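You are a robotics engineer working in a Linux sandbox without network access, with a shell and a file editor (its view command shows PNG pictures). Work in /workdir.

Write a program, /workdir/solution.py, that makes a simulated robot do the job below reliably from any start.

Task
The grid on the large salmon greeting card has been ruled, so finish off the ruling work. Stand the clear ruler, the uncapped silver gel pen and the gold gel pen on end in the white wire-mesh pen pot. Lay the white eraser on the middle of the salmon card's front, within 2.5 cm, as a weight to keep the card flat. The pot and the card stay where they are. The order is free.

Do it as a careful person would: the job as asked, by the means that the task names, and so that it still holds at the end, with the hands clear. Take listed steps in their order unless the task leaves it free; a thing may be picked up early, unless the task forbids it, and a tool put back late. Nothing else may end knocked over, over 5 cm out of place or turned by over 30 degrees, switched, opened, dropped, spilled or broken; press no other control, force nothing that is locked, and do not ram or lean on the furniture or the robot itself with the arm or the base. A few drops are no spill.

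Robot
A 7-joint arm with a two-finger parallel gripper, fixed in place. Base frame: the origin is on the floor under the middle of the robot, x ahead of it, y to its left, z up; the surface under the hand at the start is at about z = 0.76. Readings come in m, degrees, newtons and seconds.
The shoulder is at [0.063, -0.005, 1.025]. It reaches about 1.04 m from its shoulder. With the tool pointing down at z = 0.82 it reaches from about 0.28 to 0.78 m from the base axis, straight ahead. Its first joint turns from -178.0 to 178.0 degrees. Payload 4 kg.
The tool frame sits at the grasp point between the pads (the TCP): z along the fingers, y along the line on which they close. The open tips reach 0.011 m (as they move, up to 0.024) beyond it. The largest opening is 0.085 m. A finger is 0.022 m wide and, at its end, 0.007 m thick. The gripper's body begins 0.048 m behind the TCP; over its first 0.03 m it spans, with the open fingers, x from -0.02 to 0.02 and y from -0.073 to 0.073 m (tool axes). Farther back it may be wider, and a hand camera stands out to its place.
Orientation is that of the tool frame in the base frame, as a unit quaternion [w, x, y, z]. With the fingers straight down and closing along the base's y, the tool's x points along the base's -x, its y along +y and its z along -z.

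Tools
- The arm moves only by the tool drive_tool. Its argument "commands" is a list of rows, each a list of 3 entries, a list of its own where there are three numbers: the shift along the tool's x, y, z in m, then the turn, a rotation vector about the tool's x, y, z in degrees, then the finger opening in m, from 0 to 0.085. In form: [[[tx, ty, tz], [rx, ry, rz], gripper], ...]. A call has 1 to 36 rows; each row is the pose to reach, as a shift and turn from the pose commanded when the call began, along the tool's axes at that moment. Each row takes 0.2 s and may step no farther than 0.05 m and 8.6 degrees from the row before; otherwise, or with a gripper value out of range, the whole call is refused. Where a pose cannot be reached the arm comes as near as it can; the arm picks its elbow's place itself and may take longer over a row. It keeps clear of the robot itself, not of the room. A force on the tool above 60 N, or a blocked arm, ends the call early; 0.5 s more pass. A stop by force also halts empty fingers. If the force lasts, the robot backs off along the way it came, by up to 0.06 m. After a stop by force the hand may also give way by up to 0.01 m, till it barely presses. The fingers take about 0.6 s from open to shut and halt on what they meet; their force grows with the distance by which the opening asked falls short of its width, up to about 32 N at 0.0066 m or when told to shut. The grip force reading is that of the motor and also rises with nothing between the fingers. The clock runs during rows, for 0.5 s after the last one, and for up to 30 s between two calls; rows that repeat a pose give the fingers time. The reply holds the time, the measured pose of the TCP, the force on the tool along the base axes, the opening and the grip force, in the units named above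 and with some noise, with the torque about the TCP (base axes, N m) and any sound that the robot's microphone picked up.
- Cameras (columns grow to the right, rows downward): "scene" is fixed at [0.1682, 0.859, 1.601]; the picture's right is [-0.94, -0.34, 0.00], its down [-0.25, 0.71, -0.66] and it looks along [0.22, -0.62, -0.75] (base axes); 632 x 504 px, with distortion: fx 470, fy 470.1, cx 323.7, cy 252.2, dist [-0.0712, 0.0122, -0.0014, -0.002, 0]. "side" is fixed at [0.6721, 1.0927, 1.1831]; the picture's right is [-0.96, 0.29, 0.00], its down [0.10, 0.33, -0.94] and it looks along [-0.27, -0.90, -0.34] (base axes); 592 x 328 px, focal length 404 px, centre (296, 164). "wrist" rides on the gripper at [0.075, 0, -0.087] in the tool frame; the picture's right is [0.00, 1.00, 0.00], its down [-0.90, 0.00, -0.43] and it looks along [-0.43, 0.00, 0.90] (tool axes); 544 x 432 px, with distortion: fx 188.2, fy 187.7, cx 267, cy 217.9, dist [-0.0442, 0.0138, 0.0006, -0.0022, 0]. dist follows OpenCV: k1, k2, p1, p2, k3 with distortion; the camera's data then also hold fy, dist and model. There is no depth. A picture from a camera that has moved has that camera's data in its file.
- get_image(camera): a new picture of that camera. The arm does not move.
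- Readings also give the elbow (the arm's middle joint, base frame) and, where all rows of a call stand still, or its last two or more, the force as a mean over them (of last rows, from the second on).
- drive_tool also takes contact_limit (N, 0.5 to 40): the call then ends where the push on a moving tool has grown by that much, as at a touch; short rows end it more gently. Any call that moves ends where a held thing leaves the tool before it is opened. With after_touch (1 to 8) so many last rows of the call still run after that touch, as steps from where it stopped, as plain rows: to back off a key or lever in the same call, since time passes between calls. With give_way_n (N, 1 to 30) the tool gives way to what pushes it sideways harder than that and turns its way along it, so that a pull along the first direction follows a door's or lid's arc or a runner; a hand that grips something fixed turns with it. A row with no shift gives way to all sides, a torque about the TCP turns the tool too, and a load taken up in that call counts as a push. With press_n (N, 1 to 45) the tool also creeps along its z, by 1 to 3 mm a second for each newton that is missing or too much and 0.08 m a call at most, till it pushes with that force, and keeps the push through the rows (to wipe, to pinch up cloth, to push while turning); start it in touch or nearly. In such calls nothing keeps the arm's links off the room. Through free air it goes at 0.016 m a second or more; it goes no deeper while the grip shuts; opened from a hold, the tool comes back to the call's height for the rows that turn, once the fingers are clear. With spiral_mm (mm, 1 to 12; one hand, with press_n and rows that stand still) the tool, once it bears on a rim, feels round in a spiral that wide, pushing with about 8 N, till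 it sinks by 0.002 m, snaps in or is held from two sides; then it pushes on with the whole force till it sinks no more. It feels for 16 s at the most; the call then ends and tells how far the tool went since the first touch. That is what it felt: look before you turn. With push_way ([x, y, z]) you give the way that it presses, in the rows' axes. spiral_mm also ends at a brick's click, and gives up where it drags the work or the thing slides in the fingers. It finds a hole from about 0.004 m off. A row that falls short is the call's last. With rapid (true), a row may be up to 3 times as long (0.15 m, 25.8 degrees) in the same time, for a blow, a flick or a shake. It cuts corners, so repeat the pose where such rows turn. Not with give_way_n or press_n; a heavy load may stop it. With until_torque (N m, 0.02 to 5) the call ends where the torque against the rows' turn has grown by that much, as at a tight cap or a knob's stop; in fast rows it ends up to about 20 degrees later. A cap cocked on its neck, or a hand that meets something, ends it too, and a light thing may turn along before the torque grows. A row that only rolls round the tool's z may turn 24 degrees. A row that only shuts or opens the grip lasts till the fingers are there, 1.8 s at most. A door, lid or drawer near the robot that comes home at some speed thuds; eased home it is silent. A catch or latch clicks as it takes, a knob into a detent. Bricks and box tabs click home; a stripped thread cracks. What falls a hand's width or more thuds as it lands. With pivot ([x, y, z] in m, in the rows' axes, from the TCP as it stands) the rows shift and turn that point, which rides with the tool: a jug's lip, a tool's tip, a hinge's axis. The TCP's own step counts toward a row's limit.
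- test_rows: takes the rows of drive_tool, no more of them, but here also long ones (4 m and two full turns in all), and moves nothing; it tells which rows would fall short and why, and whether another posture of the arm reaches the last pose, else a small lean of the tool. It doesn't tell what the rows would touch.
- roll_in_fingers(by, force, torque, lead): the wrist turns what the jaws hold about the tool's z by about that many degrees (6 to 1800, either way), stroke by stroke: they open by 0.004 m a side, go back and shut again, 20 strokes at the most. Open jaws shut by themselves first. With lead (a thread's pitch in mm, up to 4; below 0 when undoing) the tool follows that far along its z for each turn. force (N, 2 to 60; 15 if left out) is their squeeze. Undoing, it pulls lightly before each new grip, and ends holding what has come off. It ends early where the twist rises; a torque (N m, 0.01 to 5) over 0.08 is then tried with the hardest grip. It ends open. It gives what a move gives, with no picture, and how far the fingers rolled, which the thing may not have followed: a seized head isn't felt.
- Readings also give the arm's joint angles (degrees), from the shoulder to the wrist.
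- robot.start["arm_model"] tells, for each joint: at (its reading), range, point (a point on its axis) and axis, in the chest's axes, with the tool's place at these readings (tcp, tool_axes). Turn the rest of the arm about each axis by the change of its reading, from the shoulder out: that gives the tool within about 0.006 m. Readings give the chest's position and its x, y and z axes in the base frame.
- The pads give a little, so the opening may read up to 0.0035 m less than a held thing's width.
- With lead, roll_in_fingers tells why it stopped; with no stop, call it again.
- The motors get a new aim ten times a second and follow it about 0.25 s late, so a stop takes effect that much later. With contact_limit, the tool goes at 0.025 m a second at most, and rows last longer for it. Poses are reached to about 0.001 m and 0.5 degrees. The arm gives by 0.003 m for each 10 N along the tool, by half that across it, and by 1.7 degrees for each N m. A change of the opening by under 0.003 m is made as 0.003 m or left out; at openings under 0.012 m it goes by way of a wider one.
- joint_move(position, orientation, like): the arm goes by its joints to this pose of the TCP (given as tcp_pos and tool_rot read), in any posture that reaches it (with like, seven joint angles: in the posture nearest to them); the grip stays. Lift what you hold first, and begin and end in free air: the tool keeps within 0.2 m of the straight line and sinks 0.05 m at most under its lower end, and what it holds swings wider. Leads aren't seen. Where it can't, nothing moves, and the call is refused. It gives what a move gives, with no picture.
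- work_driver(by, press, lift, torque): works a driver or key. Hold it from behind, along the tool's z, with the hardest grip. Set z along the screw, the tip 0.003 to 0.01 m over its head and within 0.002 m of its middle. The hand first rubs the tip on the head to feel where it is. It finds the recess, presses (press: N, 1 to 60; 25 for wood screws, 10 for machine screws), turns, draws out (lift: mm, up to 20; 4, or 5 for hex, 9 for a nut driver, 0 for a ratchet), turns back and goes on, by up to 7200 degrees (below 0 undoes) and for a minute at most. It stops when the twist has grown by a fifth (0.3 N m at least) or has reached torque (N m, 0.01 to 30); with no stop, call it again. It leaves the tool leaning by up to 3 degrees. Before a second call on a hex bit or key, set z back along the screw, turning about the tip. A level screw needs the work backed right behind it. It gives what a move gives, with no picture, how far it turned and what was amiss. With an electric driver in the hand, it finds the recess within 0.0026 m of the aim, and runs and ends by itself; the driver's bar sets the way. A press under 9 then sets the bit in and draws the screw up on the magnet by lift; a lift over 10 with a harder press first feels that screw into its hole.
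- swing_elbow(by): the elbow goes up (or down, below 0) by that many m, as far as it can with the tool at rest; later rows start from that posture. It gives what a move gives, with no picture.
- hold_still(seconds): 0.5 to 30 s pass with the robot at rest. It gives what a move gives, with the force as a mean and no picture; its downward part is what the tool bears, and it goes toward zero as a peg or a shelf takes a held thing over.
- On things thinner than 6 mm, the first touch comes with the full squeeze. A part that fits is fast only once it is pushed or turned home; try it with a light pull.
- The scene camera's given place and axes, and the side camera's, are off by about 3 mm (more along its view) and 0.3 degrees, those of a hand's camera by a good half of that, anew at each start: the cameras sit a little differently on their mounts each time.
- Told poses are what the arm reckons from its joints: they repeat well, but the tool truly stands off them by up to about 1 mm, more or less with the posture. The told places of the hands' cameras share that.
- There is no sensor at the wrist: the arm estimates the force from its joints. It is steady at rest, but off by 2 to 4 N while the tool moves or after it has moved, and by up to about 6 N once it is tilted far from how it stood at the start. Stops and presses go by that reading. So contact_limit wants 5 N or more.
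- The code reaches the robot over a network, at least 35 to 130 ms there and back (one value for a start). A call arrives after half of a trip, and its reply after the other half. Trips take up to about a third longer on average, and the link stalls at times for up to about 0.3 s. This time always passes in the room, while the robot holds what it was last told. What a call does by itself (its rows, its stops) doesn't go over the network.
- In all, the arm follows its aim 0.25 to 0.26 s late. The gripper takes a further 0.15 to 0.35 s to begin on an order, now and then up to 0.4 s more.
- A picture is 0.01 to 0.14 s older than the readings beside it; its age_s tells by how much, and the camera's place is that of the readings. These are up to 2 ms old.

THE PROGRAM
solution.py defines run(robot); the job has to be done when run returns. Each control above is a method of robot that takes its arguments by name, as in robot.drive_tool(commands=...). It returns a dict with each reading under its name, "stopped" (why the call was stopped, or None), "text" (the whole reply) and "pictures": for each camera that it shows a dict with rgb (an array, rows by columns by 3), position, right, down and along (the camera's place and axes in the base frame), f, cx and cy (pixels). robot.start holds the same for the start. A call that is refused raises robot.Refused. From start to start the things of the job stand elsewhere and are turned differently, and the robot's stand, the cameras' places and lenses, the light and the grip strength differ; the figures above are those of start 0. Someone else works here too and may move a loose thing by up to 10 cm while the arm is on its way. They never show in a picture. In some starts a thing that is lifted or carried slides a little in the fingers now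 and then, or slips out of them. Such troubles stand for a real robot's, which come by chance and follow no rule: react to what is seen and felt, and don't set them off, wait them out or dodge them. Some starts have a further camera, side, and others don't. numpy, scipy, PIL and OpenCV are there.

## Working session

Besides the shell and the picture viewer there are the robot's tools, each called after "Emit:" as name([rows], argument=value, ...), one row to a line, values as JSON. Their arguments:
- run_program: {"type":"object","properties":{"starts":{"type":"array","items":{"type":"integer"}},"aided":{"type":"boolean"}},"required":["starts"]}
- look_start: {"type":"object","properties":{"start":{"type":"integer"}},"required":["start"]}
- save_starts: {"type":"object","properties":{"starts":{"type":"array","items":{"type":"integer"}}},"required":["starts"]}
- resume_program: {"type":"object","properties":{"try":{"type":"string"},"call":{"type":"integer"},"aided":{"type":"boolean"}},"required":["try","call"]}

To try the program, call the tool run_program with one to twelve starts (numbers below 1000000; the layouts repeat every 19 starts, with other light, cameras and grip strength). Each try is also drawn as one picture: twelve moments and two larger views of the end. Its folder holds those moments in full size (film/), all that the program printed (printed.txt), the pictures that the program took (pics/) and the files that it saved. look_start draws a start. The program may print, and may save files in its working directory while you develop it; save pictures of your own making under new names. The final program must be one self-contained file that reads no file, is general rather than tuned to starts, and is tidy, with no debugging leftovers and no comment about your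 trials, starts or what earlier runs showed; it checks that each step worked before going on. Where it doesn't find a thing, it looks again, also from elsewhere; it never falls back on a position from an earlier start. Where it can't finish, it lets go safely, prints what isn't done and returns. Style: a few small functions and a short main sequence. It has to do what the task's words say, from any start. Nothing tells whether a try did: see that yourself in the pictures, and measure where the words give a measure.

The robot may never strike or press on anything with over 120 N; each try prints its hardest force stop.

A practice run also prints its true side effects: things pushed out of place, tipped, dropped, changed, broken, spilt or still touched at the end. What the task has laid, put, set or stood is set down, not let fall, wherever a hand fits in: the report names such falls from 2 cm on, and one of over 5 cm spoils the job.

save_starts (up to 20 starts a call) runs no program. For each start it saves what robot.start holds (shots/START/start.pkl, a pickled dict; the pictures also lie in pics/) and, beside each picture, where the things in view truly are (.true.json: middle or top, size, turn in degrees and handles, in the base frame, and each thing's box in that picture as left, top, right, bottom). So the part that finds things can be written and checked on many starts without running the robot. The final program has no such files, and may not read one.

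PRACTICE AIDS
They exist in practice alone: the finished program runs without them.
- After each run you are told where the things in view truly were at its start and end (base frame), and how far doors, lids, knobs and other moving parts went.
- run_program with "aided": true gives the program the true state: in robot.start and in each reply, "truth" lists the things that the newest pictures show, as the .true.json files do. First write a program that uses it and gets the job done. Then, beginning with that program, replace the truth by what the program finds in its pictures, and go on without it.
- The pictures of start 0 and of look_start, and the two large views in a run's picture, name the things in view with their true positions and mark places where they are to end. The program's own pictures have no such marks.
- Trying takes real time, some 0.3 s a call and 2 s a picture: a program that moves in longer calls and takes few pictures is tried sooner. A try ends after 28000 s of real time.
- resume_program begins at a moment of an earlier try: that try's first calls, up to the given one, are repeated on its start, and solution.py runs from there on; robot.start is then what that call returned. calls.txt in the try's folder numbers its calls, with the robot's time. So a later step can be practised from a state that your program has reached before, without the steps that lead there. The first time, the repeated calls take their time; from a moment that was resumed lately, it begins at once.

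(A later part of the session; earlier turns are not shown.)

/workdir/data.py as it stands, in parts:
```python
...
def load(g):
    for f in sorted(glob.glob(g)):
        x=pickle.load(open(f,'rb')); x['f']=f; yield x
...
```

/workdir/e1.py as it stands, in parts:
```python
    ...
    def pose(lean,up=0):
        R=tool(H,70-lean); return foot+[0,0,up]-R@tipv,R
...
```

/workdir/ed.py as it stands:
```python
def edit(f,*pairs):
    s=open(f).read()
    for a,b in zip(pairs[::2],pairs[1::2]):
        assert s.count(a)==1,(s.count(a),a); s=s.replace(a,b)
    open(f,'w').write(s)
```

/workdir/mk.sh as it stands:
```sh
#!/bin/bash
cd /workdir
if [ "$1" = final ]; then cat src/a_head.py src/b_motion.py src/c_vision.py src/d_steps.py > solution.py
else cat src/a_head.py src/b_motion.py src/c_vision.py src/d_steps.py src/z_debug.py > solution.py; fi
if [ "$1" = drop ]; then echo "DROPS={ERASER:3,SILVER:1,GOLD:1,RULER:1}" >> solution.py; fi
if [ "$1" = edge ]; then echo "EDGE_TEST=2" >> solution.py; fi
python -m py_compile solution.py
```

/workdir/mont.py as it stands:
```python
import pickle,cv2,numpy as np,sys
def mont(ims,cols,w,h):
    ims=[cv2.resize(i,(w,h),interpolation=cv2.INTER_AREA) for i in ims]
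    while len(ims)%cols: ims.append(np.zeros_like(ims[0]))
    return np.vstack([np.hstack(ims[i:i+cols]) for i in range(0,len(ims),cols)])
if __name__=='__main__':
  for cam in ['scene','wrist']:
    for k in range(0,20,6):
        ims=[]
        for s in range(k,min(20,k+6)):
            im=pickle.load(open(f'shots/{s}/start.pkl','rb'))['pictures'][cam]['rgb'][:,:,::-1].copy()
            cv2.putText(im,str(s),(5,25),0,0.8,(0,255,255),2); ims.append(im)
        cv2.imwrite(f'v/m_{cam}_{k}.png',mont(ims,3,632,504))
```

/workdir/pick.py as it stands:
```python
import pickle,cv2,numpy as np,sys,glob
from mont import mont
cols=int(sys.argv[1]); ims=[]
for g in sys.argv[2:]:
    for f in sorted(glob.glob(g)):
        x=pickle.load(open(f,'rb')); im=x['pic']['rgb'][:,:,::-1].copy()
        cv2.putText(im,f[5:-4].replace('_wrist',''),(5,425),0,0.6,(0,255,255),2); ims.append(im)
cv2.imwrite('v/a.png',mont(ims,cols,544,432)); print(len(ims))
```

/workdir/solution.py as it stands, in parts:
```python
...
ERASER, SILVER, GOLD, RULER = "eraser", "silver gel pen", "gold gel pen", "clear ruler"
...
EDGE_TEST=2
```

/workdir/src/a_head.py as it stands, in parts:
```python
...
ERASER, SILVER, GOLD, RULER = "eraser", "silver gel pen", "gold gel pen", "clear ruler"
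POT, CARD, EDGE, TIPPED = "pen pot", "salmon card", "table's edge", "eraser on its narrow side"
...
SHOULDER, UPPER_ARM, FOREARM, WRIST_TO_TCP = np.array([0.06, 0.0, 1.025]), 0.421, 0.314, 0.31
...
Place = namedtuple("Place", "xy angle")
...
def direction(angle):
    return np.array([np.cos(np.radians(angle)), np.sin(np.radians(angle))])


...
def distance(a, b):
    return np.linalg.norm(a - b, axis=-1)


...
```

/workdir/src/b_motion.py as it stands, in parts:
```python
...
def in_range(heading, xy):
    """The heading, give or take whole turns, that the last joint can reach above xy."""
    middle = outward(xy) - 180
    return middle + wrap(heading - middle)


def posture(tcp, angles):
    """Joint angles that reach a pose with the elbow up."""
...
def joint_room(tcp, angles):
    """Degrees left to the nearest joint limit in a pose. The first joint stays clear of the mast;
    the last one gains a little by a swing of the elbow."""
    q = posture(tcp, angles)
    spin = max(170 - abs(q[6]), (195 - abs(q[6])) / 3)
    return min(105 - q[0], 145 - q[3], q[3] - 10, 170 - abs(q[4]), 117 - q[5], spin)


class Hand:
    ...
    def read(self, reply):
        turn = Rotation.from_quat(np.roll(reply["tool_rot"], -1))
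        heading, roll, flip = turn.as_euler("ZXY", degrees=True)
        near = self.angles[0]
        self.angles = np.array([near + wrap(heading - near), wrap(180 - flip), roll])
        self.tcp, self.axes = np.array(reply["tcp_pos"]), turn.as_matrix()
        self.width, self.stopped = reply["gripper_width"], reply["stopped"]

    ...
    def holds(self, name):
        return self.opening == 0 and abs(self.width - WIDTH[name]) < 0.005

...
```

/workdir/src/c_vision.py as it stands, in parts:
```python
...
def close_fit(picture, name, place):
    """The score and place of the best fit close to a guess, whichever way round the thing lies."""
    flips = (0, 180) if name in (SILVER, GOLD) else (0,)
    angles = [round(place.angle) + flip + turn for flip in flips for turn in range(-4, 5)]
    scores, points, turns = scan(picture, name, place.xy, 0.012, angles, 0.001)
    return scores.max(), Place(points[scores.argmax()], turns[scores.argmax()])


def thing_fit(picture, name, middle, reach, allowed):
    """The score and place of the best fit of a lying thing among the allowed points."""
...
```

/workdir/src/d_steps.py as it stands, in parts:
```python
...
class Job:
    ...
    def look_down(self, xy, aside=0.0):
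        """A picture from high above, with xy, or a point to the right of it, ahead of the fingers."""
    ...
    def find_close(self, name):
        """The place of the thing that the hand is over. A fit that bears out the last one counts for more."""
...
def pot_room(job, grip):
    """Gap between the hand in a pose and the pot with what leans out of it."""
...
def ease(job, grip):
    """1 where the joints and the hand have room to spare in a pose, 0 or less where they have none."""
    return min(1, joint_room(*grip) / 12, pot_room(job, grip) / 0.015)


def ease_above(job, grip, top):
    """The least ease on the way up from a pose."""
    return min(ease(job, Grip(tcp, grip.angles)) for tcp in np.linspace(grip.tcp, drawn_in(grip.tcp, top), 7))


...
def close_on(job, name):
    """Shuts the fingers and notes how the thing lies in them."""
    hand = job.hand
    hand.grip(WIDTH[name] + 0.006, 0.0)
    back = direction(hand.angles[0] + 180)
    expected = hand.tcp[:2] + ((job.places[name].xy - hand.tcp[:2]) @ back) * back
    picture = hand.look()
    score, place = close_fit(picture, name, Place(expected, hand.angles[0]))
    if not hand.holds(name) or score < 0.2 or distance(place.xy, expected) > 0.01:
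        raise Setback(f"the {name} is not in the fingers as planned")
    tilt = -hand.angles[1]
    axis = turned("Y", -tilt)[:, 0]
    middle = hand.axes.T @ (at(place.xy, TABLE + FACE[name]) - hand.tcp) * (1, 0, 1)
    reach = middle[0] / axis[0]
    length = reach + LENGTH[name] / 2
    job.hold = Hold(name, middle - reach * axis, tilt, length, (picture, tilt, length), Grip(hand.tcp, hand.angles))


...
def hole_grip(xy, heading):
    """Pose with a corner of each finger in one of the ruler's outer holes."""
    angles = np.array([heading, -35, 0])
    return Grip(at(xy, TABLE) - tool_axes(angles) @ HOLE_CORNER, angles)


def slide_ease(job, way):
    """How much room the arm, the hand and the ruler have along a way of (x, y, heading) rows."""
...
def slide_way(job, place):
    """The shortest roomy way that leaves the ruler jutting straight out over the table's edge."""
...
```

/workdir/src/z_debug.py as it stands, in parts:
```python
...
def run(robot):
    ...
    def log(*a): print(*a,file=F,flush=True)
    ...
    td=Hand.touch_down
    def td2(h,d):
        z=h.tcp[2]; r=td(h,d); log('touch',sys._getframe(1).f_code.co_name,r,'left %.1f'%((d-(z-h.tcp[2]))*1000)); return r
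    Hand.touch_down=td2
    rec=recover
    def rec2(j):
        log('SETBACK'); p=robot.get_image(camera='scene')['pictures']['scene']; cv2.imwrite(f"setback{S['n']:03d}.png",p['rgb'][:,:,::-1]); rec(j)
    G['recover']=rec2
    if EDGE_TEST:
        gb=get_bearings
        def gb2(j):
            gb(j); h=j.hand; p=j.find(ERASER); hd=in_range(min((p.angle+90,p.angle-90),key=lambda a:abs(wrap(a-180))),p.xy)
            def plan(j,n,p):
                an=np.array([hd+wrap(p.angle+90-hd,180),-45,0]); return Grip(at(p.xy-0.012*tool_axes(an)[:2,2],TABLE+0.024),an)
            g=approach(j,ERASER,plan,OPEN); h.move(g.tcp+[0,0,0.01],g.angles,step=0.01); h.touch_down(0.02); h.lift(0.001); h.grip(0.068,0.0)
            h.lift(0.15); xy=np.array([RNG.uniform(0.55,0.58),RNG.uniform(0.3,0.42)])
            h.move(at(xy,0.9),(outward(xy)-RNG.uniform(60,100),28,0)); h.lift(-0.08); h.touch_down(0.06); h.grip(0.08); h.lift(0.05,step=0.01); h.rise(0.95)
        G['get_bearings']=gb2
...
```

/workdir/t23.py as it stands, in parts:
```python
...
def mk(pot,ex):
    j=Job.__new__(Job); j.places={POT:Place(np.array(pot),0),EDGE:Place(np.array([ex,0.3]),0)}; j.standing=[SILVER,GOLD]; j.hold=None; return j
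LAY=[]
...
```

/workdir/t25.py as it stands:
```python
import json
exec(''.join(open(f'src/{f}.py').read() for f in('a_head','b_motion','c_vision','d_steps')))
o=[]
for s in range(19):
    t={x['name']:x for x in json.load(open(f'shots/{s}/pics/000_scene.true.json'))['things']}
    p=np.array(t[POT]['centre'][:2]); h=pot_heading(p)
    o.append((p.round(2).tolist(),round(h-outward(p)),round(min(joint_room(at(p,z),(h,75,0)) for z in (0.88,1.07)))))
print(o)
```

```bash
cd /workdir && grep -n -B7 -A4 "^close_on" runs/027_start26/log.txt | cut -c1-170 | head -42; python pick.py 3 'runs/027_start26/p*close_on.pkl' 'runs/027_start26/p*find_close.pkl'
```

```text
105-find_close 21 eraser 0.67 [0.589 0.349] 37 moved [2. 0.] err [1. 1.]
106-fit 21 eraser reach 0.12 0.67 [0.589 0.349] 37 err [1. 1.]
107-      drive_tool 2 184.1 [0.5825, 0.3435, 0.8034] [38.3, 44.4, 9.6, 96.1, -29.8, 17.0, 30.8] [-0.6, 1.6, 0.0] 0.0464 0.2  
108-      drive_tool 8 186.5 [0.5832, 0.3436, 0.7843] [37.1, 46.5, 7.7, 96.4, -30.2, 14.4, 31.6] [-0.9, 0.2, 2.6] 0.0464 0.0 stopped in row 8: the force on the tool chang
109-touch pick_up True left 2.9
110-      drive_tool 1 187.3 [0.583, 0.3436, 0.7851] [37.1, 46.3, 7.7, 96.4, -30.1, 14.4, 31.6] [-0.7, 0.2, 1.3] 0.0464 0.0  
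111-      drive_tool 6 190.2 [0.5827, 0.3434, 0.7866] [37.1, 46.2, 7.7, 96.5, -30.1, 14.3, 31.5] [-0.7, -0.1, 3.1] 0.0219 31.2  
112:close_on 22 eraser 0.20 [0.5884 0.3484] -144 moved [-1.  0.] err [-1.  0.]
113-SETBACK
114-      drive_tool 3 192.1 [0.5825, 0.3437, 0.7854] [37.1, 46.3, 7.6, 96.6, -30.2, 14.2, 31.6] [-0.6, -0.2, 1.0] 0.0367 0.1  
115-      drive_tool 4 194.2 [0.5825, 0.344, 0.8787] [42.1, 37.4, 15.5, 93.2, -25.5, 27.4, 25.4] [0.6, 0.2, -0.9] 0.0367 0.0  
116-      drive_tool 3 195.3 [0.5451, 0.3178, 0.9451] [45.8, 35.1, 22.5, 79.2, -16.7, 58.8, 16.3] [-0.5, 0.5, -0.1] 0.0367 0.1  
--
126-find_close 25 eraser 0.67 [0.589 0.349] 37 moved [3. 0.] err [0. 1.]
127-fit 25 eraser reach 0.12 0.67 [0.589 0.349] 37 err [0. 1.]
128-      drive_tool 2 215.3 [0.5829, 0.3437, 0.8025] [38.4, 44.6, 10.1, 96.2, -32.6, 17.1, 34.0] [-1.4, 1.1, 0.9] 0.0464 0.0  
129-      drive_tool 8 217.8 [0.5825, 0.3438, 0.7842] [37.2, 46.4, 8.1, 96.6, -33.0, 14.4, 34.9] [-0.6, 0.1, 0.6] 0.0464 0.2 stopped in row 8: the force on the tool chang
130-touch pick_up True left 3.7
131-      drive_tool 1 218.6 [0.5826, 0.3438, 0.7852] [37.2, 46.3, 8.1, 96.6, -33.0, 14.5, 34.9] [-0.6, 0.2, -0.8] 0.0464 0.0  
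132-      drive_tool 6 221.1 [0.5826, 0.3451, 0.7866] [37.5, 46.2, 8.3, 96.6, -32.9, 14.5, 34.7] [-0.9, -1.1, 2.1] 0.0219 32.5  
133:close_on 26 eraser 0.19 [0.5875 0.3496] -143 moved [-1.  0.] err [-0.  1.]
134-SETBACK
135-      drive_tool 3 222.9 [0.5825, 0.3439, 0.7854] [37.3, 46.3, 8.1, 96.7, -33.0, 14.2, 34.8] [-0.3, 0.0, 0.0] 0.0367 0.1  
136-      drive_tool 4 224.3 [0.5823, 0.3445, 0.8799] [42.8, 37.4, 16.8, 93.2, -27.7, 27.8, 27.9] [0.3, -0.8, -0.9] 0.0367 0.1  
137-      drive_tool 3 225.8 [0.5445, 0.3197, 0.9456] [46.9, 35.3, 24.3, 79.2, -18.1, 59.0, 17.7] [-0.4, 0.9, -0.5] 0.0367 0.1  
--
147-find_close 29 eraser 0.66 [0.588 0.35 ] 38 moved [2. 0.] err [0. 1.]
148-fit 29 eraser reach 0.12 0.66 [0.588 0.35 ] 38 err [0. 1.]
149-      drive_tool 2 246.0 [0.581, 0.3446, 0.8027] [38.4, 44.5, 10.0, 96.2, -32.5, 17.4, 34.6] [-0.8, 0.3, 1.5] 0.0464 0.1  
150-      drive_tool 8 248.5 [0.5809, 0.3446, 0.7842] [37.1, 46.4, 8.0, 96.5, -32.8, 14.8, 35.5] [-0.4, -0.8, 2.2] 0.0464 0.0 stopped in row 8: the force on the tool chan
151-touch pick_up True left 3.5
152-      drive_tool 1 249.4 [0.5809, 0.3447, 0.7854] [37.2, 46.3, 8.0, 96.5, -32.8, 14.8, 35.4] [-0.1, -1.1, 1.0] 0.0464 0.1  
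153-      drive_tool 6 252.4 [0.5813, 0.3448, 0.7866] [37.2, 46.1, 8.1, 96.6, -32.8, 14.9, 35.4] [-0.3, -1.2, 2.8] 0.0219 31.2  
154:close_on 30 eraser 0.20 [0.588 0.35 ] -141 moved [0. 0.] err [1. 0.]
155-      drive_tool 1 253.3 [0.5801, 0.345, 0.7948] [37.9, 45.3, 9.0, 96.5, -32.4, 16.1, 34.7] [0.6, -2.1, -0.8] 0.0219 31.4  
156-      drive_tool 7 255.6 [0.5437, 0.3197, 0.9566] [47.7, 26.6, 22.7, 96.8, -23.8, 35.6, 25.5] [0.2, 0.4, -1.8] 0.0219 31.2  
157-      drive_tool 2 256.5 [0.6098, 0.2899, 0.9455] [44.2, 32.6, 26.0, 89.7, -24.7, 37.0, 19.1] [-1.3, -0.8, -0.7] 0.0219 31.6  
158-fit 31 salmon card reach 0.12 0.97 [0.727 0.348] 45.0 err [ 6. -2.]
9
```

View /workdir/v/a.png

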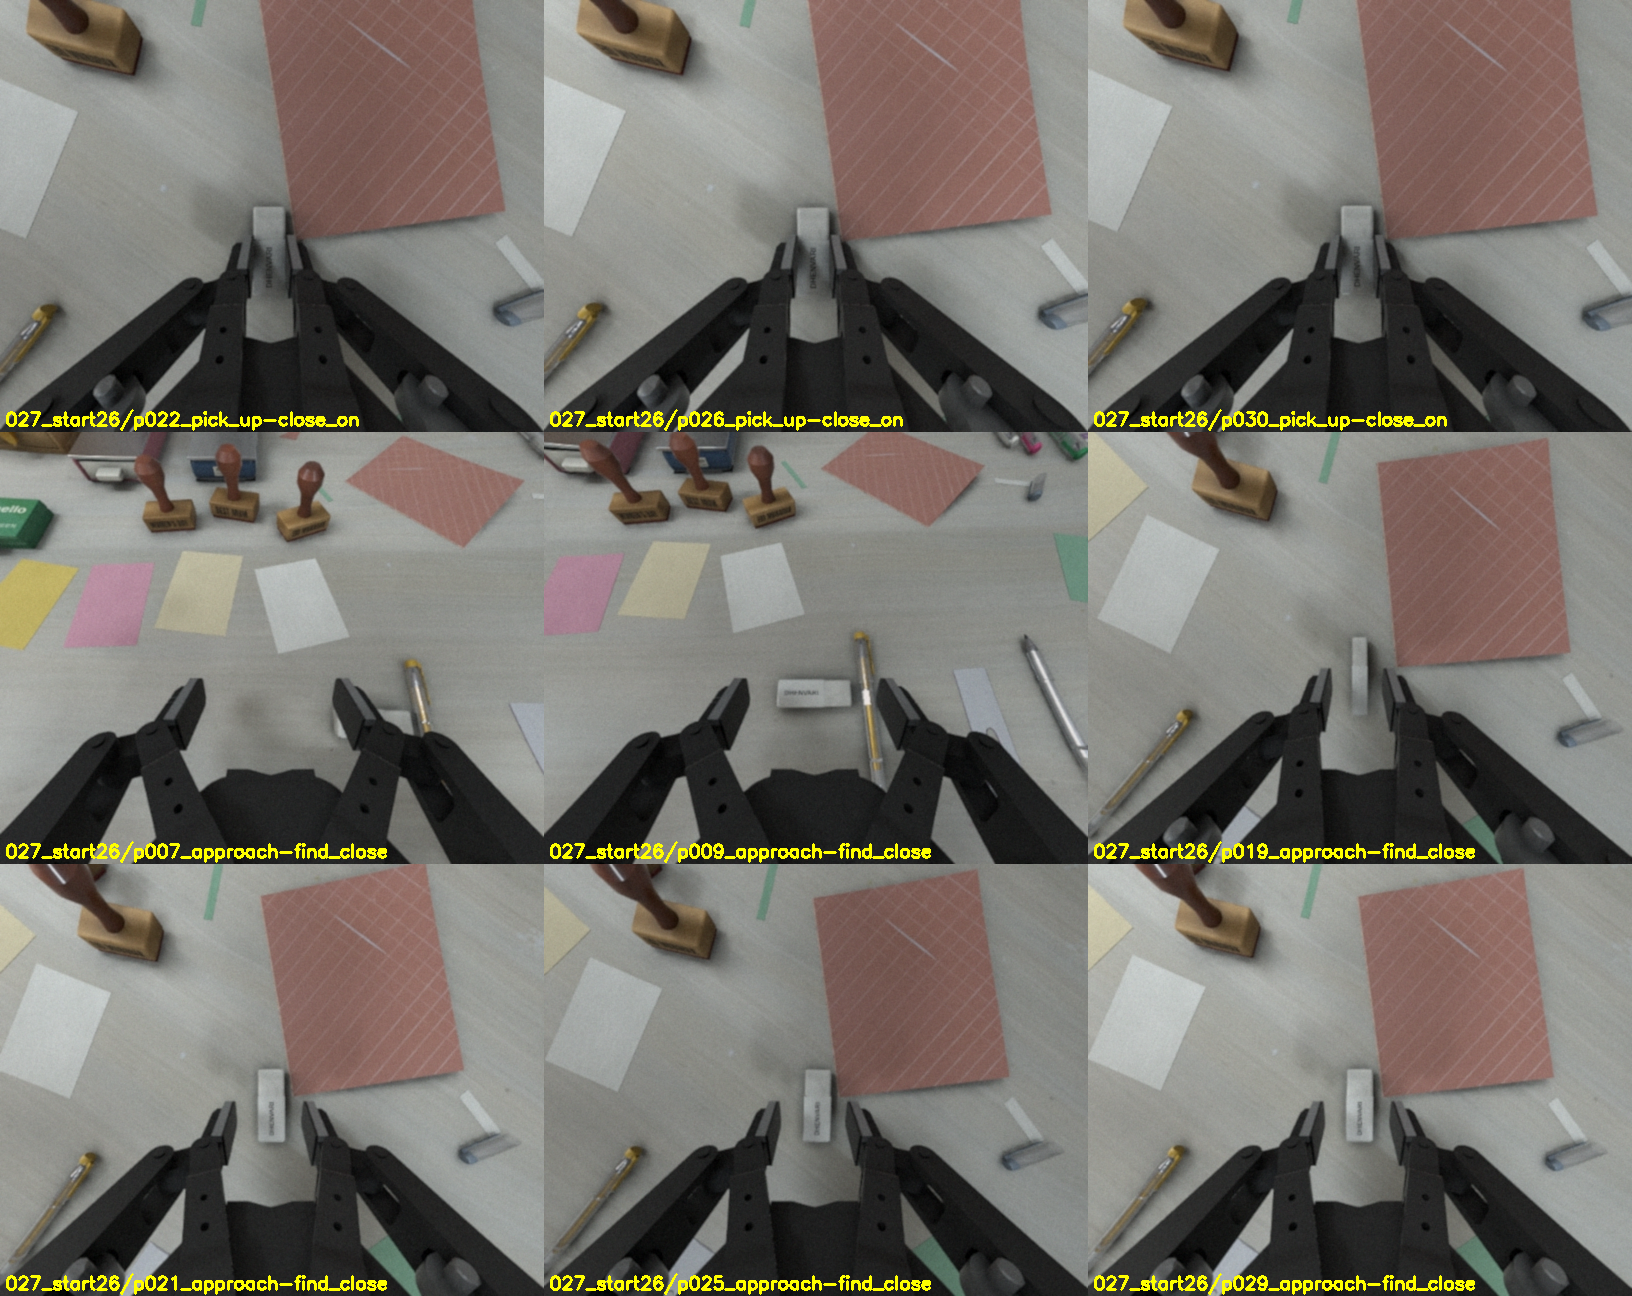

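```bash
cd /workdir && PYTHONPATH=. python - <<'E'
from ed import edit
edit('src/d_steps.py','''    score, place = close_fit(picture, name, Place(expected, hand.angles[0]))
    if not hand.holds(name) or score < 0.2 or distance''','''    _, place = close_fit(picture, name, Place(expected, hand.angles[0]))
    if not hand.holds(name) or distance''')
E
cat > t28.py <<'E'
import sys,os,glob,pickle
exec(''.join(open(f'src/{f}.py').read() for f in('a_head','b_motion','c_vision'))); exec(os.environ.get('X',''))
from multiprocessing import Pool
cv2.setNumThreads(1)
def fals(f):
    x=pickle.load(open(f,'rb')); p=x['pic']; T=x['truth']
    if ERASER not in T or 'card front' not in T: return
    c=np.array(T[ERASER]['centre'][:2]); ex=0.24 if T['card front']['top'][0]>0.75 else 0.19; pot=np.array(T[POT]['centre'][:2])
    ok=lambda q:(q[...,0]>ex)&(distance(q,pot)>0.04)&(distance(q,c)>0.05)&(distance(q,SHOULDER[:2])<0.82)
    s,pl=thing_fit(p,TIPPED,np.array([0.58,0.25]),0.25,ok); return round(float(s),2),(pl.xy-[ex-0.19,T['card front']['top'][1]-0.3]).round(2).tolist()
def tru(f):
    x=pickle.load(open(f,'rb')); p=x['pic']; t=x['truth'][ERASER]
    if abs(t['centre'][2]-0.771)>0.001 or distance(p['position'][:2],np.array(t['centre'][:2]))>0.25: return
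    pl=Place(np.array(t['centre'][:2]),t['yaw'])
    return close_fit(p,TIPPED,pl)[0],close_fit(p,ERASER,pl)[0]
if __name__=='__main__':
  with Pool(2) as P:
    R=[r for r in P.map(fals,sorted(glob.glob('runs/02[034]_*/p00[24]_*')))if r]; print(sorted(R)[::-1][:10],np.median([r[0] for r in R]))
    for d in ['runs/024_start22']+sorted(glob.glob('runs/025_*')):
        R=np.array([r for r in P.map(tru,sorted(glob.glob(d+'/p*find-look_down.pkl')+glob.glob(d+'/p*find_close.pkl'))) if r]); print(d,len(R),np.percentile(R,[0,50,100],axis=0).T.round(2).tolist())
E
time python t28.py 2>&1 | tail -8
```

```text
[(0.43, [0.68, 0.21]), (0.42, [0.69, 0.21]), (0.42, [0.69, 0.2]), (0.41, [0.69, 0.21]), (0.41, [0.69, 0.21]), (0.41, [0.69, 0.21]), (0.41, [0.69, 0.21]), (0.41, [0.4, 0.23]), (0.41, [0.35, 0.39]), (0.4, [0.69, 0.2])] 0.375
runs/024_start22 30 [[0.0, 0.62, 0.65], [0.0, 0.39, 0.41]]
runs/025_start112 40 [[0.51, 0.62, 0.66], [0.34, 0.38, 0.4]]
runs/025_start21 58 [[0.47, 0.62, 0.74], [0.36, 0.39, 0.43]]
runs/025_start23 72 [[0.51, 0.63, 0.69], [0.35, 0.41, 0.45]]
runs/025_start26 73 [[0.53, 0.59, 0.74], [0.34, 0.38, 0.49]]
runs/025_start30 70 [[0.57, 0.62, 0.72], [0.3, 0.37, 0.45]]
real	1m14.838s
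user	2m14.547s
sys	0m0.580s
```

```bash
cd /workdir && cat > t29.py <<'E'
from t23 import *
j=mk(*LAY[18][:2]); print(LAY[18]); xy=np.array([0.26,0.45])
for t in(90,-90):
    h=in_range(-204+t,xy); g=hole_grip(xy,h); print(h,posture(*g).round(),round(pot_room(j,g),3),ease(j,g),ease_above(j,g,j.travel))
for h in(-90,-270):
  for y in(0.38,0.46,0.54):
    g=hole_grip(np.array([LAY[18][1]+0.043,y]),h); print(h,y,posture(*g).round(),round(pot_room(j,g),3),ease(j,g),ease_above(j,g,0.88))
E
python t29.py;  python t23.py 6 | head -4
```

```text
([0.345, 0.176], 0.19, [0.259, 0.432], -97.0)
-113.99999999999999 [  66.   40.    0.  132.  180.   27. -180.] 0.116 -0.8272087135363648 -0.8272087135363648
66.00000000000001 [ 66.  69.   0.  48.  -0.  98. 180.] 0.194 0.4173535635443994 -0.010888963115400921
-90 0.38 [  49.   40.    0.  141. -140.   35.  181.] 0.048 0.3306038316764723 0.3306038316764723
-90 0.46 [  58.   41.    0.  129. -138.   27.  168.] 0.1 0.7459841365766925 0.7459841365766925
-90 0.54 [  64.   44.    0.  116. -129.   19.  152.] 0.16 1 1
-270 0.38 [  73.   58.    0.   75.   10.   81. -167.] 0.139 0.767611402823894 0.767611402823894
-270 0.46 [  75.   67.    0.   52.    9.   95. -167.] 0.211 0.7843871372359293 0.7843871372359293
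-270 0.54 [  76.   89.    0.    0.    9.  125. -163.] 0.287 -0.8333333333333334 -1.2623271106624046
moved 114 none 0 tight 1 max time 0.7
[]
dropped 114 none 7 tight 16 max time 0.6
[(7, 18, [0.42, 0.05], -70), (9, 33, [0.4, 0.46], -32), (17, 34, [0.47, 0.4], -47), (9, 12, [0.44, 0.43], -50), (18, 180, [0.26, 0.45], -204), (0, 10, [0.43, 0.13], -78), (9, 35, [0.44, 0.43], -27)]
```

```bash
cd /workdir && cat > t30.py <<'E'
from t23 import *
def c2(i):
    rng=np.random.default_rng(i); pot,ex,rc,ra=LAY[i%19]; j=mk(pot,ex)
    goal=slide_way(j,Place(np.array(rc),ra))[-1][:2]
    while 1:
        xy=goal+rng.uniform(0.0,0.1)*direction(rng.uniform(0,360)); a=rng.uniform(-25,25)
        al=direction(a); near=xy+al*np.clip((j.pot-xy)@al,-.105,.105); gap=distance(near,j.pot)-0.056
        if gap>0.002 and xy[0]>ex+0.03: break
    try: w=slide_way(j,Place(xy,a)); e=slide_ease(j,w)
    except Setback: e=-1
    return e,i%19,xy.round(2).tolist(),round(a),round(gap*1000),goal.round(2).tolist()
if __name__=='__main__':
    with Pool(2) as P: R=P.map(c2,range(190))
    print(len(R),'none',sum(r[0]<0 for r in R),'tight',sum(0<r[0]<0.3 for r in R)); print([r[1:] for r in R if r[0]<0][:12]); print([r[5] for r in R[:19]])
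E
time python t30.py; grep -h -A1 "find_close.*ruler" runs/02*/log.txt | grep "^fit" | awk '{print $(NF-4),$(NF-3)}' | head -0; grep -h -B2 -A1 "find_close.*ruler 0.[123]" runs/0[12]*/log.txt | grep -v drive | cut -c1-110 | head -30
```

```text
190 none 13 tight 8
[(14, [0.23, 0.52], -22, 389, [0.23, 0.58]), (16, [0.29, 0.47], -23, 335, [0.23, 0.54]), (7, [0.24, 0.51], -22, 406, [0.23, 0.46]), (5, [0.3, 0.56], -24, 443, [0.23, 0.54]), (10, [0.25, 0.55], -21, 373, [0.23, 0.54]), (2, [0.26, 0.49], -19, 355, [0.23, 0.54]), (3, [0.26, 0.55], -22, 411, [0.23, 0.54]), (13, [0.29, 0.49], -21, 466, [0.28, 0.46]), (18, [0.24, 0.55], -18, 282, [0.23, 0.54]), (3, [0.24, 0.55], -19, 416, [0.23, 0.54]), (7, [0.24, 0.51], -17, 411, [0.23, 0.46]), (2, [0.25, 0.53], -21, 394, [0.23, 0.54])]
[[0.23, 0.54], [0.23, 0.54], [0.23, 0.54], [0.23, 0.54], [0.28, 0.42], [0.23, 0.54], [0.28, 0.5], [0.23, 0.46], [0.28, 0.46], [0.28, 0.41], [0.23, 0.54], [0.23, 0.46], [0.23, 0.46], [0.28, 0.46], [0.23, 0.58], [0.23, 0.5], [0.23, 0.54], [0.28, 0.46], [0.23, 0.54]]
find_close 35 clear ruler 0.28 [0.23  0.526] -3 moved [  4. -11.] err [-54.   5.]
fit 35 clear ruler reach 0.12 0.69 [0.281 0.523] 0 err [-3.  2.]
--
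find_close 42 clear ruler 0.22 [0.374 0.3  ] 5 moved [11.  0.] err [-62. -27.]
fit 42 clear ruler reach 0.12 0.78 [0.435 0.327] 5 err [-1.  0.]
--
find_close 36 clear ruler 0.20 [0.233 0.245] 106 moved [8. 1.] err [ -3. -65.]
fit 36 clear ruler reach 0.12 0.52 [0.237 0.309] 105 err [ 1. -1.]
--
find_close 43 clear ruler 0.22 [0.278 0.378] 84 moved [2. 1.] err [-1.  0.]
fit 43 clear ruler reach 0.12 0.32 [0.255 0.392] 90 err [-24.  14.]
--
find_close 73 clear ruler 0.26 [0.278 0.377] 85 moved [2. 0.] err [-1. -1.]
fit 73 clear ruler reach 0.12 0.32 [0.255 0.392] 90 err [-24.  14.]
--
find_close 35 clear ruler 0.11 [0.224 0.527] 1 moved [  1. -11.] err [-56.  32.]
fit 35 clear ruler reach 0.12 0.65 [0.277 0.496] 1 err [-3.  1.]
--
find_close 42 clear ruler 0.11 [0.224 0.46 ] 87 moved [2. 2.] err [-52.  36.]
fit 42 clear ruler reach 0.12 0.57 [0.275 0.461] 91 err [-1. 37.]
--
find_close 35 clear ruler 0.22 [0.296 0.419] 2 moved [11. -2.] err [-50.  -1.]
fit 35 clear ruler reach 0.12 0.69 [0.345 0.42 ] 0 err [-1.  0.]
real	1m6.790s
user	2m10.739s
sys	0m0.060s
```

```bash
cd /workdir && PYTHONPATH=. python - <<'E'
from ed import edit
edit('src/b_motion.py','''    """Degrees left to the nearest joint limit in a pose. The first joint stays clear of the mast;
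    the last one gains a little by a swing of the elbow."""
    q = posture(tcp, angles)
    spin = max(170 - abs(q[6]), (195 - abs(q[6])) / 3)
    return min(105 - q[0], 145 - q[3], q[3] - 10, 170 - abs(q[4]), 117 - q[5], spin)''',
'''    """Degrees left to the nearest joint limit in a pose. The first joint stays clear of the mast.
    A swing of the elbow gains the wrist a little room, above all when the wrist is nearly straight."""
    q = posture(tcp, angles)
    spin = max(170 - abs(q[6]), (195 - abs(q[6])) / 3)
    wrist = max(min(170 - abs(q[4]), spin), (45 - q[5]) / 10)
    return min(105 - q[0], 145 - q[3], q[3] - 10, 117 - q[5], wrist)''')
edit('src/z_debug.py','''    if EDGE_TEST:
''','''    if EDGE_TEST==3:
        def stop(*a): pass
        G['stand_pen']=G['lay_eraser']=G['check_eraser']=stop
        sr=slide_ruler; sw=slide_way
        def sr2(j):
            if S.get('slid'): log('WAY',sw(j,j.places[RULER]),slide_ease(j,sw(j,j.places[RULER]))); return sr(j)
            S['slid']=1
            def sw2(j,p):
                w=sw(j,p); return w+[np.array([w[-1][0]+RNG2[0],RNG2[1],w[-1][2]+RNG2[2]])]
            RNG2=RNG.uniform(0.01,0.05),RNG.uniform(0.47,0.54),RNG.uniform(-32,-20)
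            G['slide_way']=sw2
            try: sr(j)
            finally: G['slide_way']=sw
        G['slide_ruler']=sr2
    elif EDGE_TEST:
''')
E
python t30.py | head -2; python t23.py 6 | head -4; python t25.py;  ./mk.sh; echo EDGE_TEST=3 >> solution.py
```

```text
190 none 0 tight 21
[]
moved 114 none 0 tight 1 max time 0.6
[]
dropped 114 none 6 tight 17 max time 0.7
[(7, 18, [0.42, 0.05], -70), (9, 33, [0.4, 0.46], -32), (17, 34, [0.47, 0.4], -47), (9, 12, [0.44, 0.43], -50), (0, 10, [0.43, 0.13], -78), (9, 35, [0.44, 0.43], -27)]
[([0.37, 0.07], -70, 22), ([0.4, 0.03], -70, 23), ([0.4, 0.04], -70, 23), ([0.36, 0.04], -70, 20), ([0.42, 0.07], -70, 23), ([0.32, 0.02], -75, 18), ([0.34, 0.05], -75, 19), ([0.35, 0.01], -75, 19), ([0.32, 0.2], -75, 19), ([0.44, 0.32], -65, 29), ([0.31, 0.09], -75, 19), ([0.4, 0.08], -70, 23), ([0.23, 0.21], -95, 9), ([0.45, -0.06], -65, 27), ([0.4, 0.04], -70, 23), ([0.4, -0.01], -70, 23), ([0.29, 0.05], -75, 17), ([0.47, 0.26], -60, 33), ([0.34, 0.18], -70, 23)]
```

Emit:
run_program(starts=[33,35,26,22], aided=true)

```text
start 33: the program ran to its end; ended at 193 s after 84 calls; force stops 0; side effects: none; picture: runs/028_start33/film.png
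truly, at the start (base frame, m): clear ruler middle [0.365, 0.299, 0.761], turned 5.0 degrees; pen pot middle [0.403, 0.045, 0.809], turned 8.0 degrees; silver gel pen middle [0.38, 0.23, 0.764], turned -90.0 degrees; gold gel pen middle [0.38, 0.4, 0.765], turned -90.0 degrees; eraser middle [0.404, 0.538, 0.766], turned -90.0 degrees; card front top [0.721, 0.3, 0.767], turned -90.0 degrees
truly, at the end (base frame, m): clear ruler middle [0.419, 0.023, 0.852], turned 125.0 degrees; pen pot middle [0.403, 0.045, 0.809], turned 8.0 degrees; silver gel pen middle [0.38, 0.23, 0.764], turned -90.0 degrees; gold gel pen middle [0.326, 0.617, 0.765], turned -128.0 degrees; eraser middle [0.404, 0.561, 0.766], turned -104.0 degrees; card front top [0.721, 0.3, 0.767], turned -90.0 degrees; red paint pan middle [0.49, -0.1, 0.766], turned -90.0 degrees; blue paint pan middle [0.498, -0.153, 0.766], turned -90.0 degrees; glue stick cap middle [0.645, -0.025, 0.835], turned -90.0 degrees; art brush middle [0.55, -0.16, 0.765], turned 86.0 degrees; green paint pan middle [0.487, -0.225, 0.766], turned -90.0 degrees; blue note card middle [0.522, -0.005, 0.76], turned -85.0 degrees; glue stick middle [0.645, -0.025, 0.801], turned -90.0 degrees; brush water cup middle [0.61, -0.248, 0.803], turned -90.0 degrees; green note card middle [0.53, 0.105, 0.76], turned -107.0 degrees; heat tool switch middle [0.75, -0.198, 0.813], slid to 0.0 (shut 0.0, open 0.013)
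truly, parts that move: heat tool switch slides from 0 (shut) to 13 (open) mm: 0 at the start, 0 to 0 on the way, 0 at the end; card cover turns from 0 (shut) to 178 (open) degrees: 4.9 at the start, 4.9 to 4.9 on the way, 4.9 at the end
Setback: the clear ruler does not jut out far enough.
Done.
t 193.3 pictures 20

start 35: the program ran to its end; ended at 218 s after 92 calls; force stops 0; side effects: none; picture: runs/028_start35/film.png
truly, at the start (base frame, m): clear ruler middle [0.223, 0.303, 0.761], turned -85.0 degrees; pen pot middle [0.29, 0.05, 0.809], turned -143.0 degrees; silver gel pen middle [0.38, 0.18, 0.764], turned -90.0 degrees; gold gel pen middle [0.38, 0.35, 0.765], turned -90.0 degrees; eraser middle [0.425, 0.455, 0.766], turned -90.0 degrees; card front top [0.721, 0.25, 0.767], turned -90.0 degrees
truly, at the end (base frame, m): clear ruler middle [0.307, 0.029, 0.852], turned 128.0 degrees; pen pot middle [0.29, 0.05, 0.809], turned -143.0 degrees; silver gel pen middle [0.38, 0.18, 0.764], turned -90.0 degrees; gold gel pen middle [0.38, 0.35, 0.765], turned -90.0 degrees; eraser middle [0.425, 0.455, 0.766], turned -90.0 degrees; card front top [0.721, 0.25, 0.767], turned -90.0 degrees; glue stick cap middle [0.645, -0.075, 0.835], turned -90.0 degrees; blue note card middle [0.522, -0.055, 0.76], turned -85.0 degrees; red paint pan middle [0.49, -0.15, 0.766], turned -90.0 degrees; blue paint pan middle [0.498, -0.203, 0.766], turned -90.0 degrees; glue stick middle [0.645, -0.075, 0.801], turned -90.0 degrees; green note card middle [0.53, 0.055, 0.76], turned -107.0 degrees; art brush middle [0.55, -0.21, 0.765], turned 86.0 degrees; green paint pan middle [0.487, -0.275, 0.766], turned -90.0 degrees; brush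 water cup middle [0.61, -0.298, 0.803], turned -90.0 degrees; grey pen cap middle [0.671, 0.066, 0.765], turned 60.0 degrees
truly, parts that move: heat tool switch slides from 0 (shut) to 13 (open) mm: 0 at the start, 0 to 0 on the way, 0 at the end; card cover turns from 0 (shut) to 178 (open) degrees: 4.9 at the start, 4.9 to 4.9 on the way, 4.9 at the end; embossing press lever turns from 0 (shut) to 50 (open) degrees: -0 at the start, -0 to -0 on the way, -0 at the end
Setback: the clear ruler does not jut out far enough.
Done.
t 217.9 pictures 22

start 26: the program ran to its end; ended at 223 s after 96 calls; force stops 0; side effects: none; picture: runs/028_start26/film.png
truly, at the start (base frame, m): clear ruler middle [0.313, 0.345, 0.761], turned 1.0 degrees; pen pot middle [0.353, 0.009, 0.809], turned -77.0 degrees; silver gel pen middle [0.38, 0.28, 0.764], turned -90.0 degrees; gold gel pen middle [0.38, 0.45, 0.765], turned -90.0 degrees; eraser middle [0.43, 0.58, 0.766], turned -90.0 degrees; card front top [0.721, 0.35, 0.767], turned -90.0 degrees
truly, at the end (base frame, m): clear ruler middle [0.359, -0.017, 0.851], turned 103.0 degrees; pen pot middle [0.353, 0.009, 0.809], turned -77.0 degrees; silver gel pen middle [0.38, 0.28, 0.764], turned -90.0 degrees; gold gel pen middle [0.313, 0.57, 0.765], turned 88.0 degrees; eraser middle [0.43, 0.58, 0.766], turned -90.0 degrees; card front top [0.721, 0.35, 0.767], turned -90.0 degrees; green paint pan middle [0.487, -0.175, 0.766], turned -90.0 degrees; blue paint pan middle [0.498, -0.103, 0.766], turned -90.0 degrees; red paint pan middle [0.49, -0.05, 0.766], turned -90.0 degrees; art brush middle [0.55, -0.11, 0.765], turned 86.0 degrees; brush water cup middle [0.61, -0.198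, 0.803], turned -90.0 degrees; glue stick cap middle [0.645, 0.025, 0.835], turned -90.0 degrees; blue note card middle [0.522, 0.045, 0.76], turned -85.0 degrees; glue stick middle [0.645, 0.025, 0.801], turned -90.0 degrees; heat tool switch middle [0.751, -0.148, 0.813], slid to 0.0 (shut 0.0, open 0.013); craft heat tool middle [0.75, -0.164, 0.784], turned 0.0 degrees
truly, parts that move: heat tool switch slides from 0 (shut) to 13 (open) mm: 0 at the start, 0 to 0 on the way, 0 at the end; card cover turns from 0 (shut) to 178 (open) degrees: 4.9 at the start, 4.9 to 4.9 on the way, 4.9 at the end
Setback: the clear ruler does not jut out far enough.
Done.
t 223.0 pictures 22

start 22: the program ran to its end; ended at 199 s after 85 calls; force stops 0; side effects: none; picture: runs/028_start22/film.png
truly, at the start (base frame, m): clear ruler middle [0.244, 0.449, 0.761], turned 108.0 degrees; pen pot middle [0.362, 0.039, 0.809], turned -110.0 degrees; silver gel pen middle [0.38, 0.18, 0.764], turned -90.0 degrees; gold gel pen middle [0.38, 0.35, 0.765], turned -90.0 degrees; eraser middle [0.422, 0.46, 0.766], turned -90.0 degrees; card front top [0.721, 0.251, 0.767], turned -90.0 degrees; gold pen cap middle [0.433, 0.349, 0.766], turned -90.0 degrees
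truly, at the end (base frame, m): clear ruler middle [0.378, 0.011, 0.869], turned 120.0 degrees; pen pot middle [0.362, 0.039, 0.809], turned -110.0 degrees; silver gel pen middle [0.38, 0.18, 0.764], turned -90.0 degrees; gold gel pen middle [0.38, 0.35, 0.765], turned -90.0 degrees; eraser middle [0.422, 0.46, 0.766], turned -90.0 degrees; card front top [0.721, 0.251, 0.767], turned -90.0 degrees; red paint pan middle [0.49, -0.15, 0.766], turned -90.0 degrees; glue stick cap middle [0.645, -0.075, 0.835], turned -90.0 degrees; blue note card middle [0.522, -0.055, 0.76], turned -85.0 degrees; blue paint pan middle [0.498, -0.203, 0.766], turned -90.0 degrees; art brush middle [0.55, -0.21, 0.765], turned 86.0 degrees; glue stick middle [0.645, -0.075, 0.801], turned -90.0 degrees; green paint pan middle [0.487, -0.275, 0.766], turned -90.0 degrees; green note card middle [0.53, 0.055, 0.76], turned -107.0 degrees; brush water cup middle [0.61, -0.298, 0.803], turned -90.0 degrees; grey pen cap middle [0.671, 0.066, 0.765], turned 60.0 degrees
truly, parts that move: heat tool switch slides from 0 (shut) to 13 (open) mm: 0 at the start, 0 to 0 on the way, 0 at the end; card cover turns from 0 (shut) to 178 (open) degrees: 4.9 at the start, 4.9 to 4.9 on the way, 4.9 at the end; embossing press lever turns from 0 (shut) to 50 (open) degrees: -0 at the start, -0 to -0 on the way, -0 at the end
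Setback: the clear ruler does not jut out far enough.
Done.
t 198.5 pictures 20
```

```bash
cd /workdir && for s in 33 35 26 22; do grep -A9 WAY runs/028_start$s/log.txt | grep -v "^fit\|^touch" | cut -c1-150 | sed -n '1p;4,7p'; done; ./mk.sh final; awk 'length>120{print FILENAME": "FNR": "length}' solution.py; rm -rf src_v2; cp -r src src_v2; ./mk.sh
```

```text
WAY [array([   0.273,    0.518, -118.   ]), array([   0.253,    0.489, -194.   ]), array([   0.233,    0.46 , -270.   ])] 0.49837542135508056
      drive_tool 6 109.1 [0.2575, 0.4911, 0.8112] [62.9, 37.5, -10.8, 124.2, -33.8, -19.6, 28.3] [-3.8, -0.3, 1.4] 0.0644 0.1  
find_close 10 clear ruler 0.66 [0.275 0.517] 153 moved [ 2. -1.] err [ 1. -1.]
      drive_tool 3 113.7 [0.2756, 0.5161, 0.7916] [61.8, 42.0, -10.5, 119.0, -31.9, -18.6, 28.9] [-0.5, -0.7, 0.7] 0.0644 0.0  
      drive_tool 7 115.6 [0.2757, 0.5157, 0.7809] [61.1, 43.7, -11.4, 119.1, -30.8, -20.5, 28.2] [-1.4, 0.2, 0.0] 0.0644 0.2 stopped in row 7: the for
WAY [array([   0.2516,    0.5335, -120.    ]), array([   0.2416,    0.4967, -195.    ]), array([   0.2316,    0.46  , -270.    ])] 0.7812484070749485
      drive_tool 6 116.2 [0.2357, 0.5054, 0.8107] [85.3, 37.5, 12.6, 122.9, -10.9, -13.5, -6.3] [-0.6, 0.2, 0.6] 0.0643 0.0  
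find_close 11 clear ruler 0.69 [0.2526 0.5335] 151 moved [1. 0.] err [ 1. -1.]
      drive_tool 3 120.9 [0.2513, 0.5324, 0.7914] [81.1, 41.7, 9.7, 117.4, -8.6, -12.6, -6.2] [1.1, -0.1, 1.3] 0.0643 0.0  
      drive_tool 7 122.8 [0.2512, 0.5325, 0.7807] [80.9, 43.3, 9.4, 117.5, -8.7, -14.2, -6.3] [0.0, 0.3, 2.6] 0.0643 0.1 stopped in row 7: the force o
WAY [array([   0.2702,    0.5088, -114.    ]), array([   0.2507,    0.5244, -102.    ]), array([  0.2312,   0.54  , -90.    ])] 0.21918108807613268
      drive_tool 6 135.4 [0.258, 0.4799, 0.8107] [55.6, 37.9, -17.4, 126.1, -31.3, -21.1, 33.1] [0.6, 2.0, 0.7] 0.0644 0.1  
find_close 12 clear ruler 0.72 [0.2732 0.5088] 156 moved [3. 0.] err [ 0. -0.]
      drive_tool 3 140.2 [0.2727, 0.5066, 0.7913] [56.6, 42.2, -15.7, 120.8, -31.2, -20.2, 33.7] [-0.6, 1.1, -0.4] 0.0644 0.1  
      drive_tool 7 142.1 [0.2723, 0.5067, 0.7809] [55.1, 44.2, -17.8, 120.7, -32.0, -22.3, 35.3] [-0.9, 1.5, 1.1] 0.0644 0.7 stopped in row 7: the for
WAY [array([   0.2773,    0.5194, -111.    ]), array([   0.2458,    0.5338, -106.8   ]), array([  0.2323,   0.54  , -90.    ])] 0.23404232019596485
      drive_tool 6 109.6 [0.2648, 0.49, 0.8115] [47.6, 40.2, -25.7, 123.8, -36.7, -21.2, 45.3] [0.2, -1.0, 0.4] 0.0644 0.0  
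find_close 10 clear ruler 0.71 [0.2773 0.5214] 160 moved [0. 2.] err [-1.  0.]
      drive_tool 3 114.6 [0.2773, 0.5195, 0.79] [49.3, 44.7, -23.5, 117.9, -36.1, -19.3, 46.7] [-0.3, -1.7, 0.3] 0.0644 0.1  
      drive_tool 7 116.4 [0.2773, 0.5205, 0.7815] [49.2, 46.2, -23.9, 117.8, -35.1, -20.7, 46.1] [-0.1, -2.2, 0.3] 0.0644 0.5 stopped in row 6: the fo
```

```bash
cd /workdir && ./mk.sh final && md5sum solution.py && wc -l solution.py && grep -n "open(\|pickle\|truth" solution.py
```

```text
57bba0ef6b4ed2fe69dab5d47df2bb75  solution.py
925 solution.py
```

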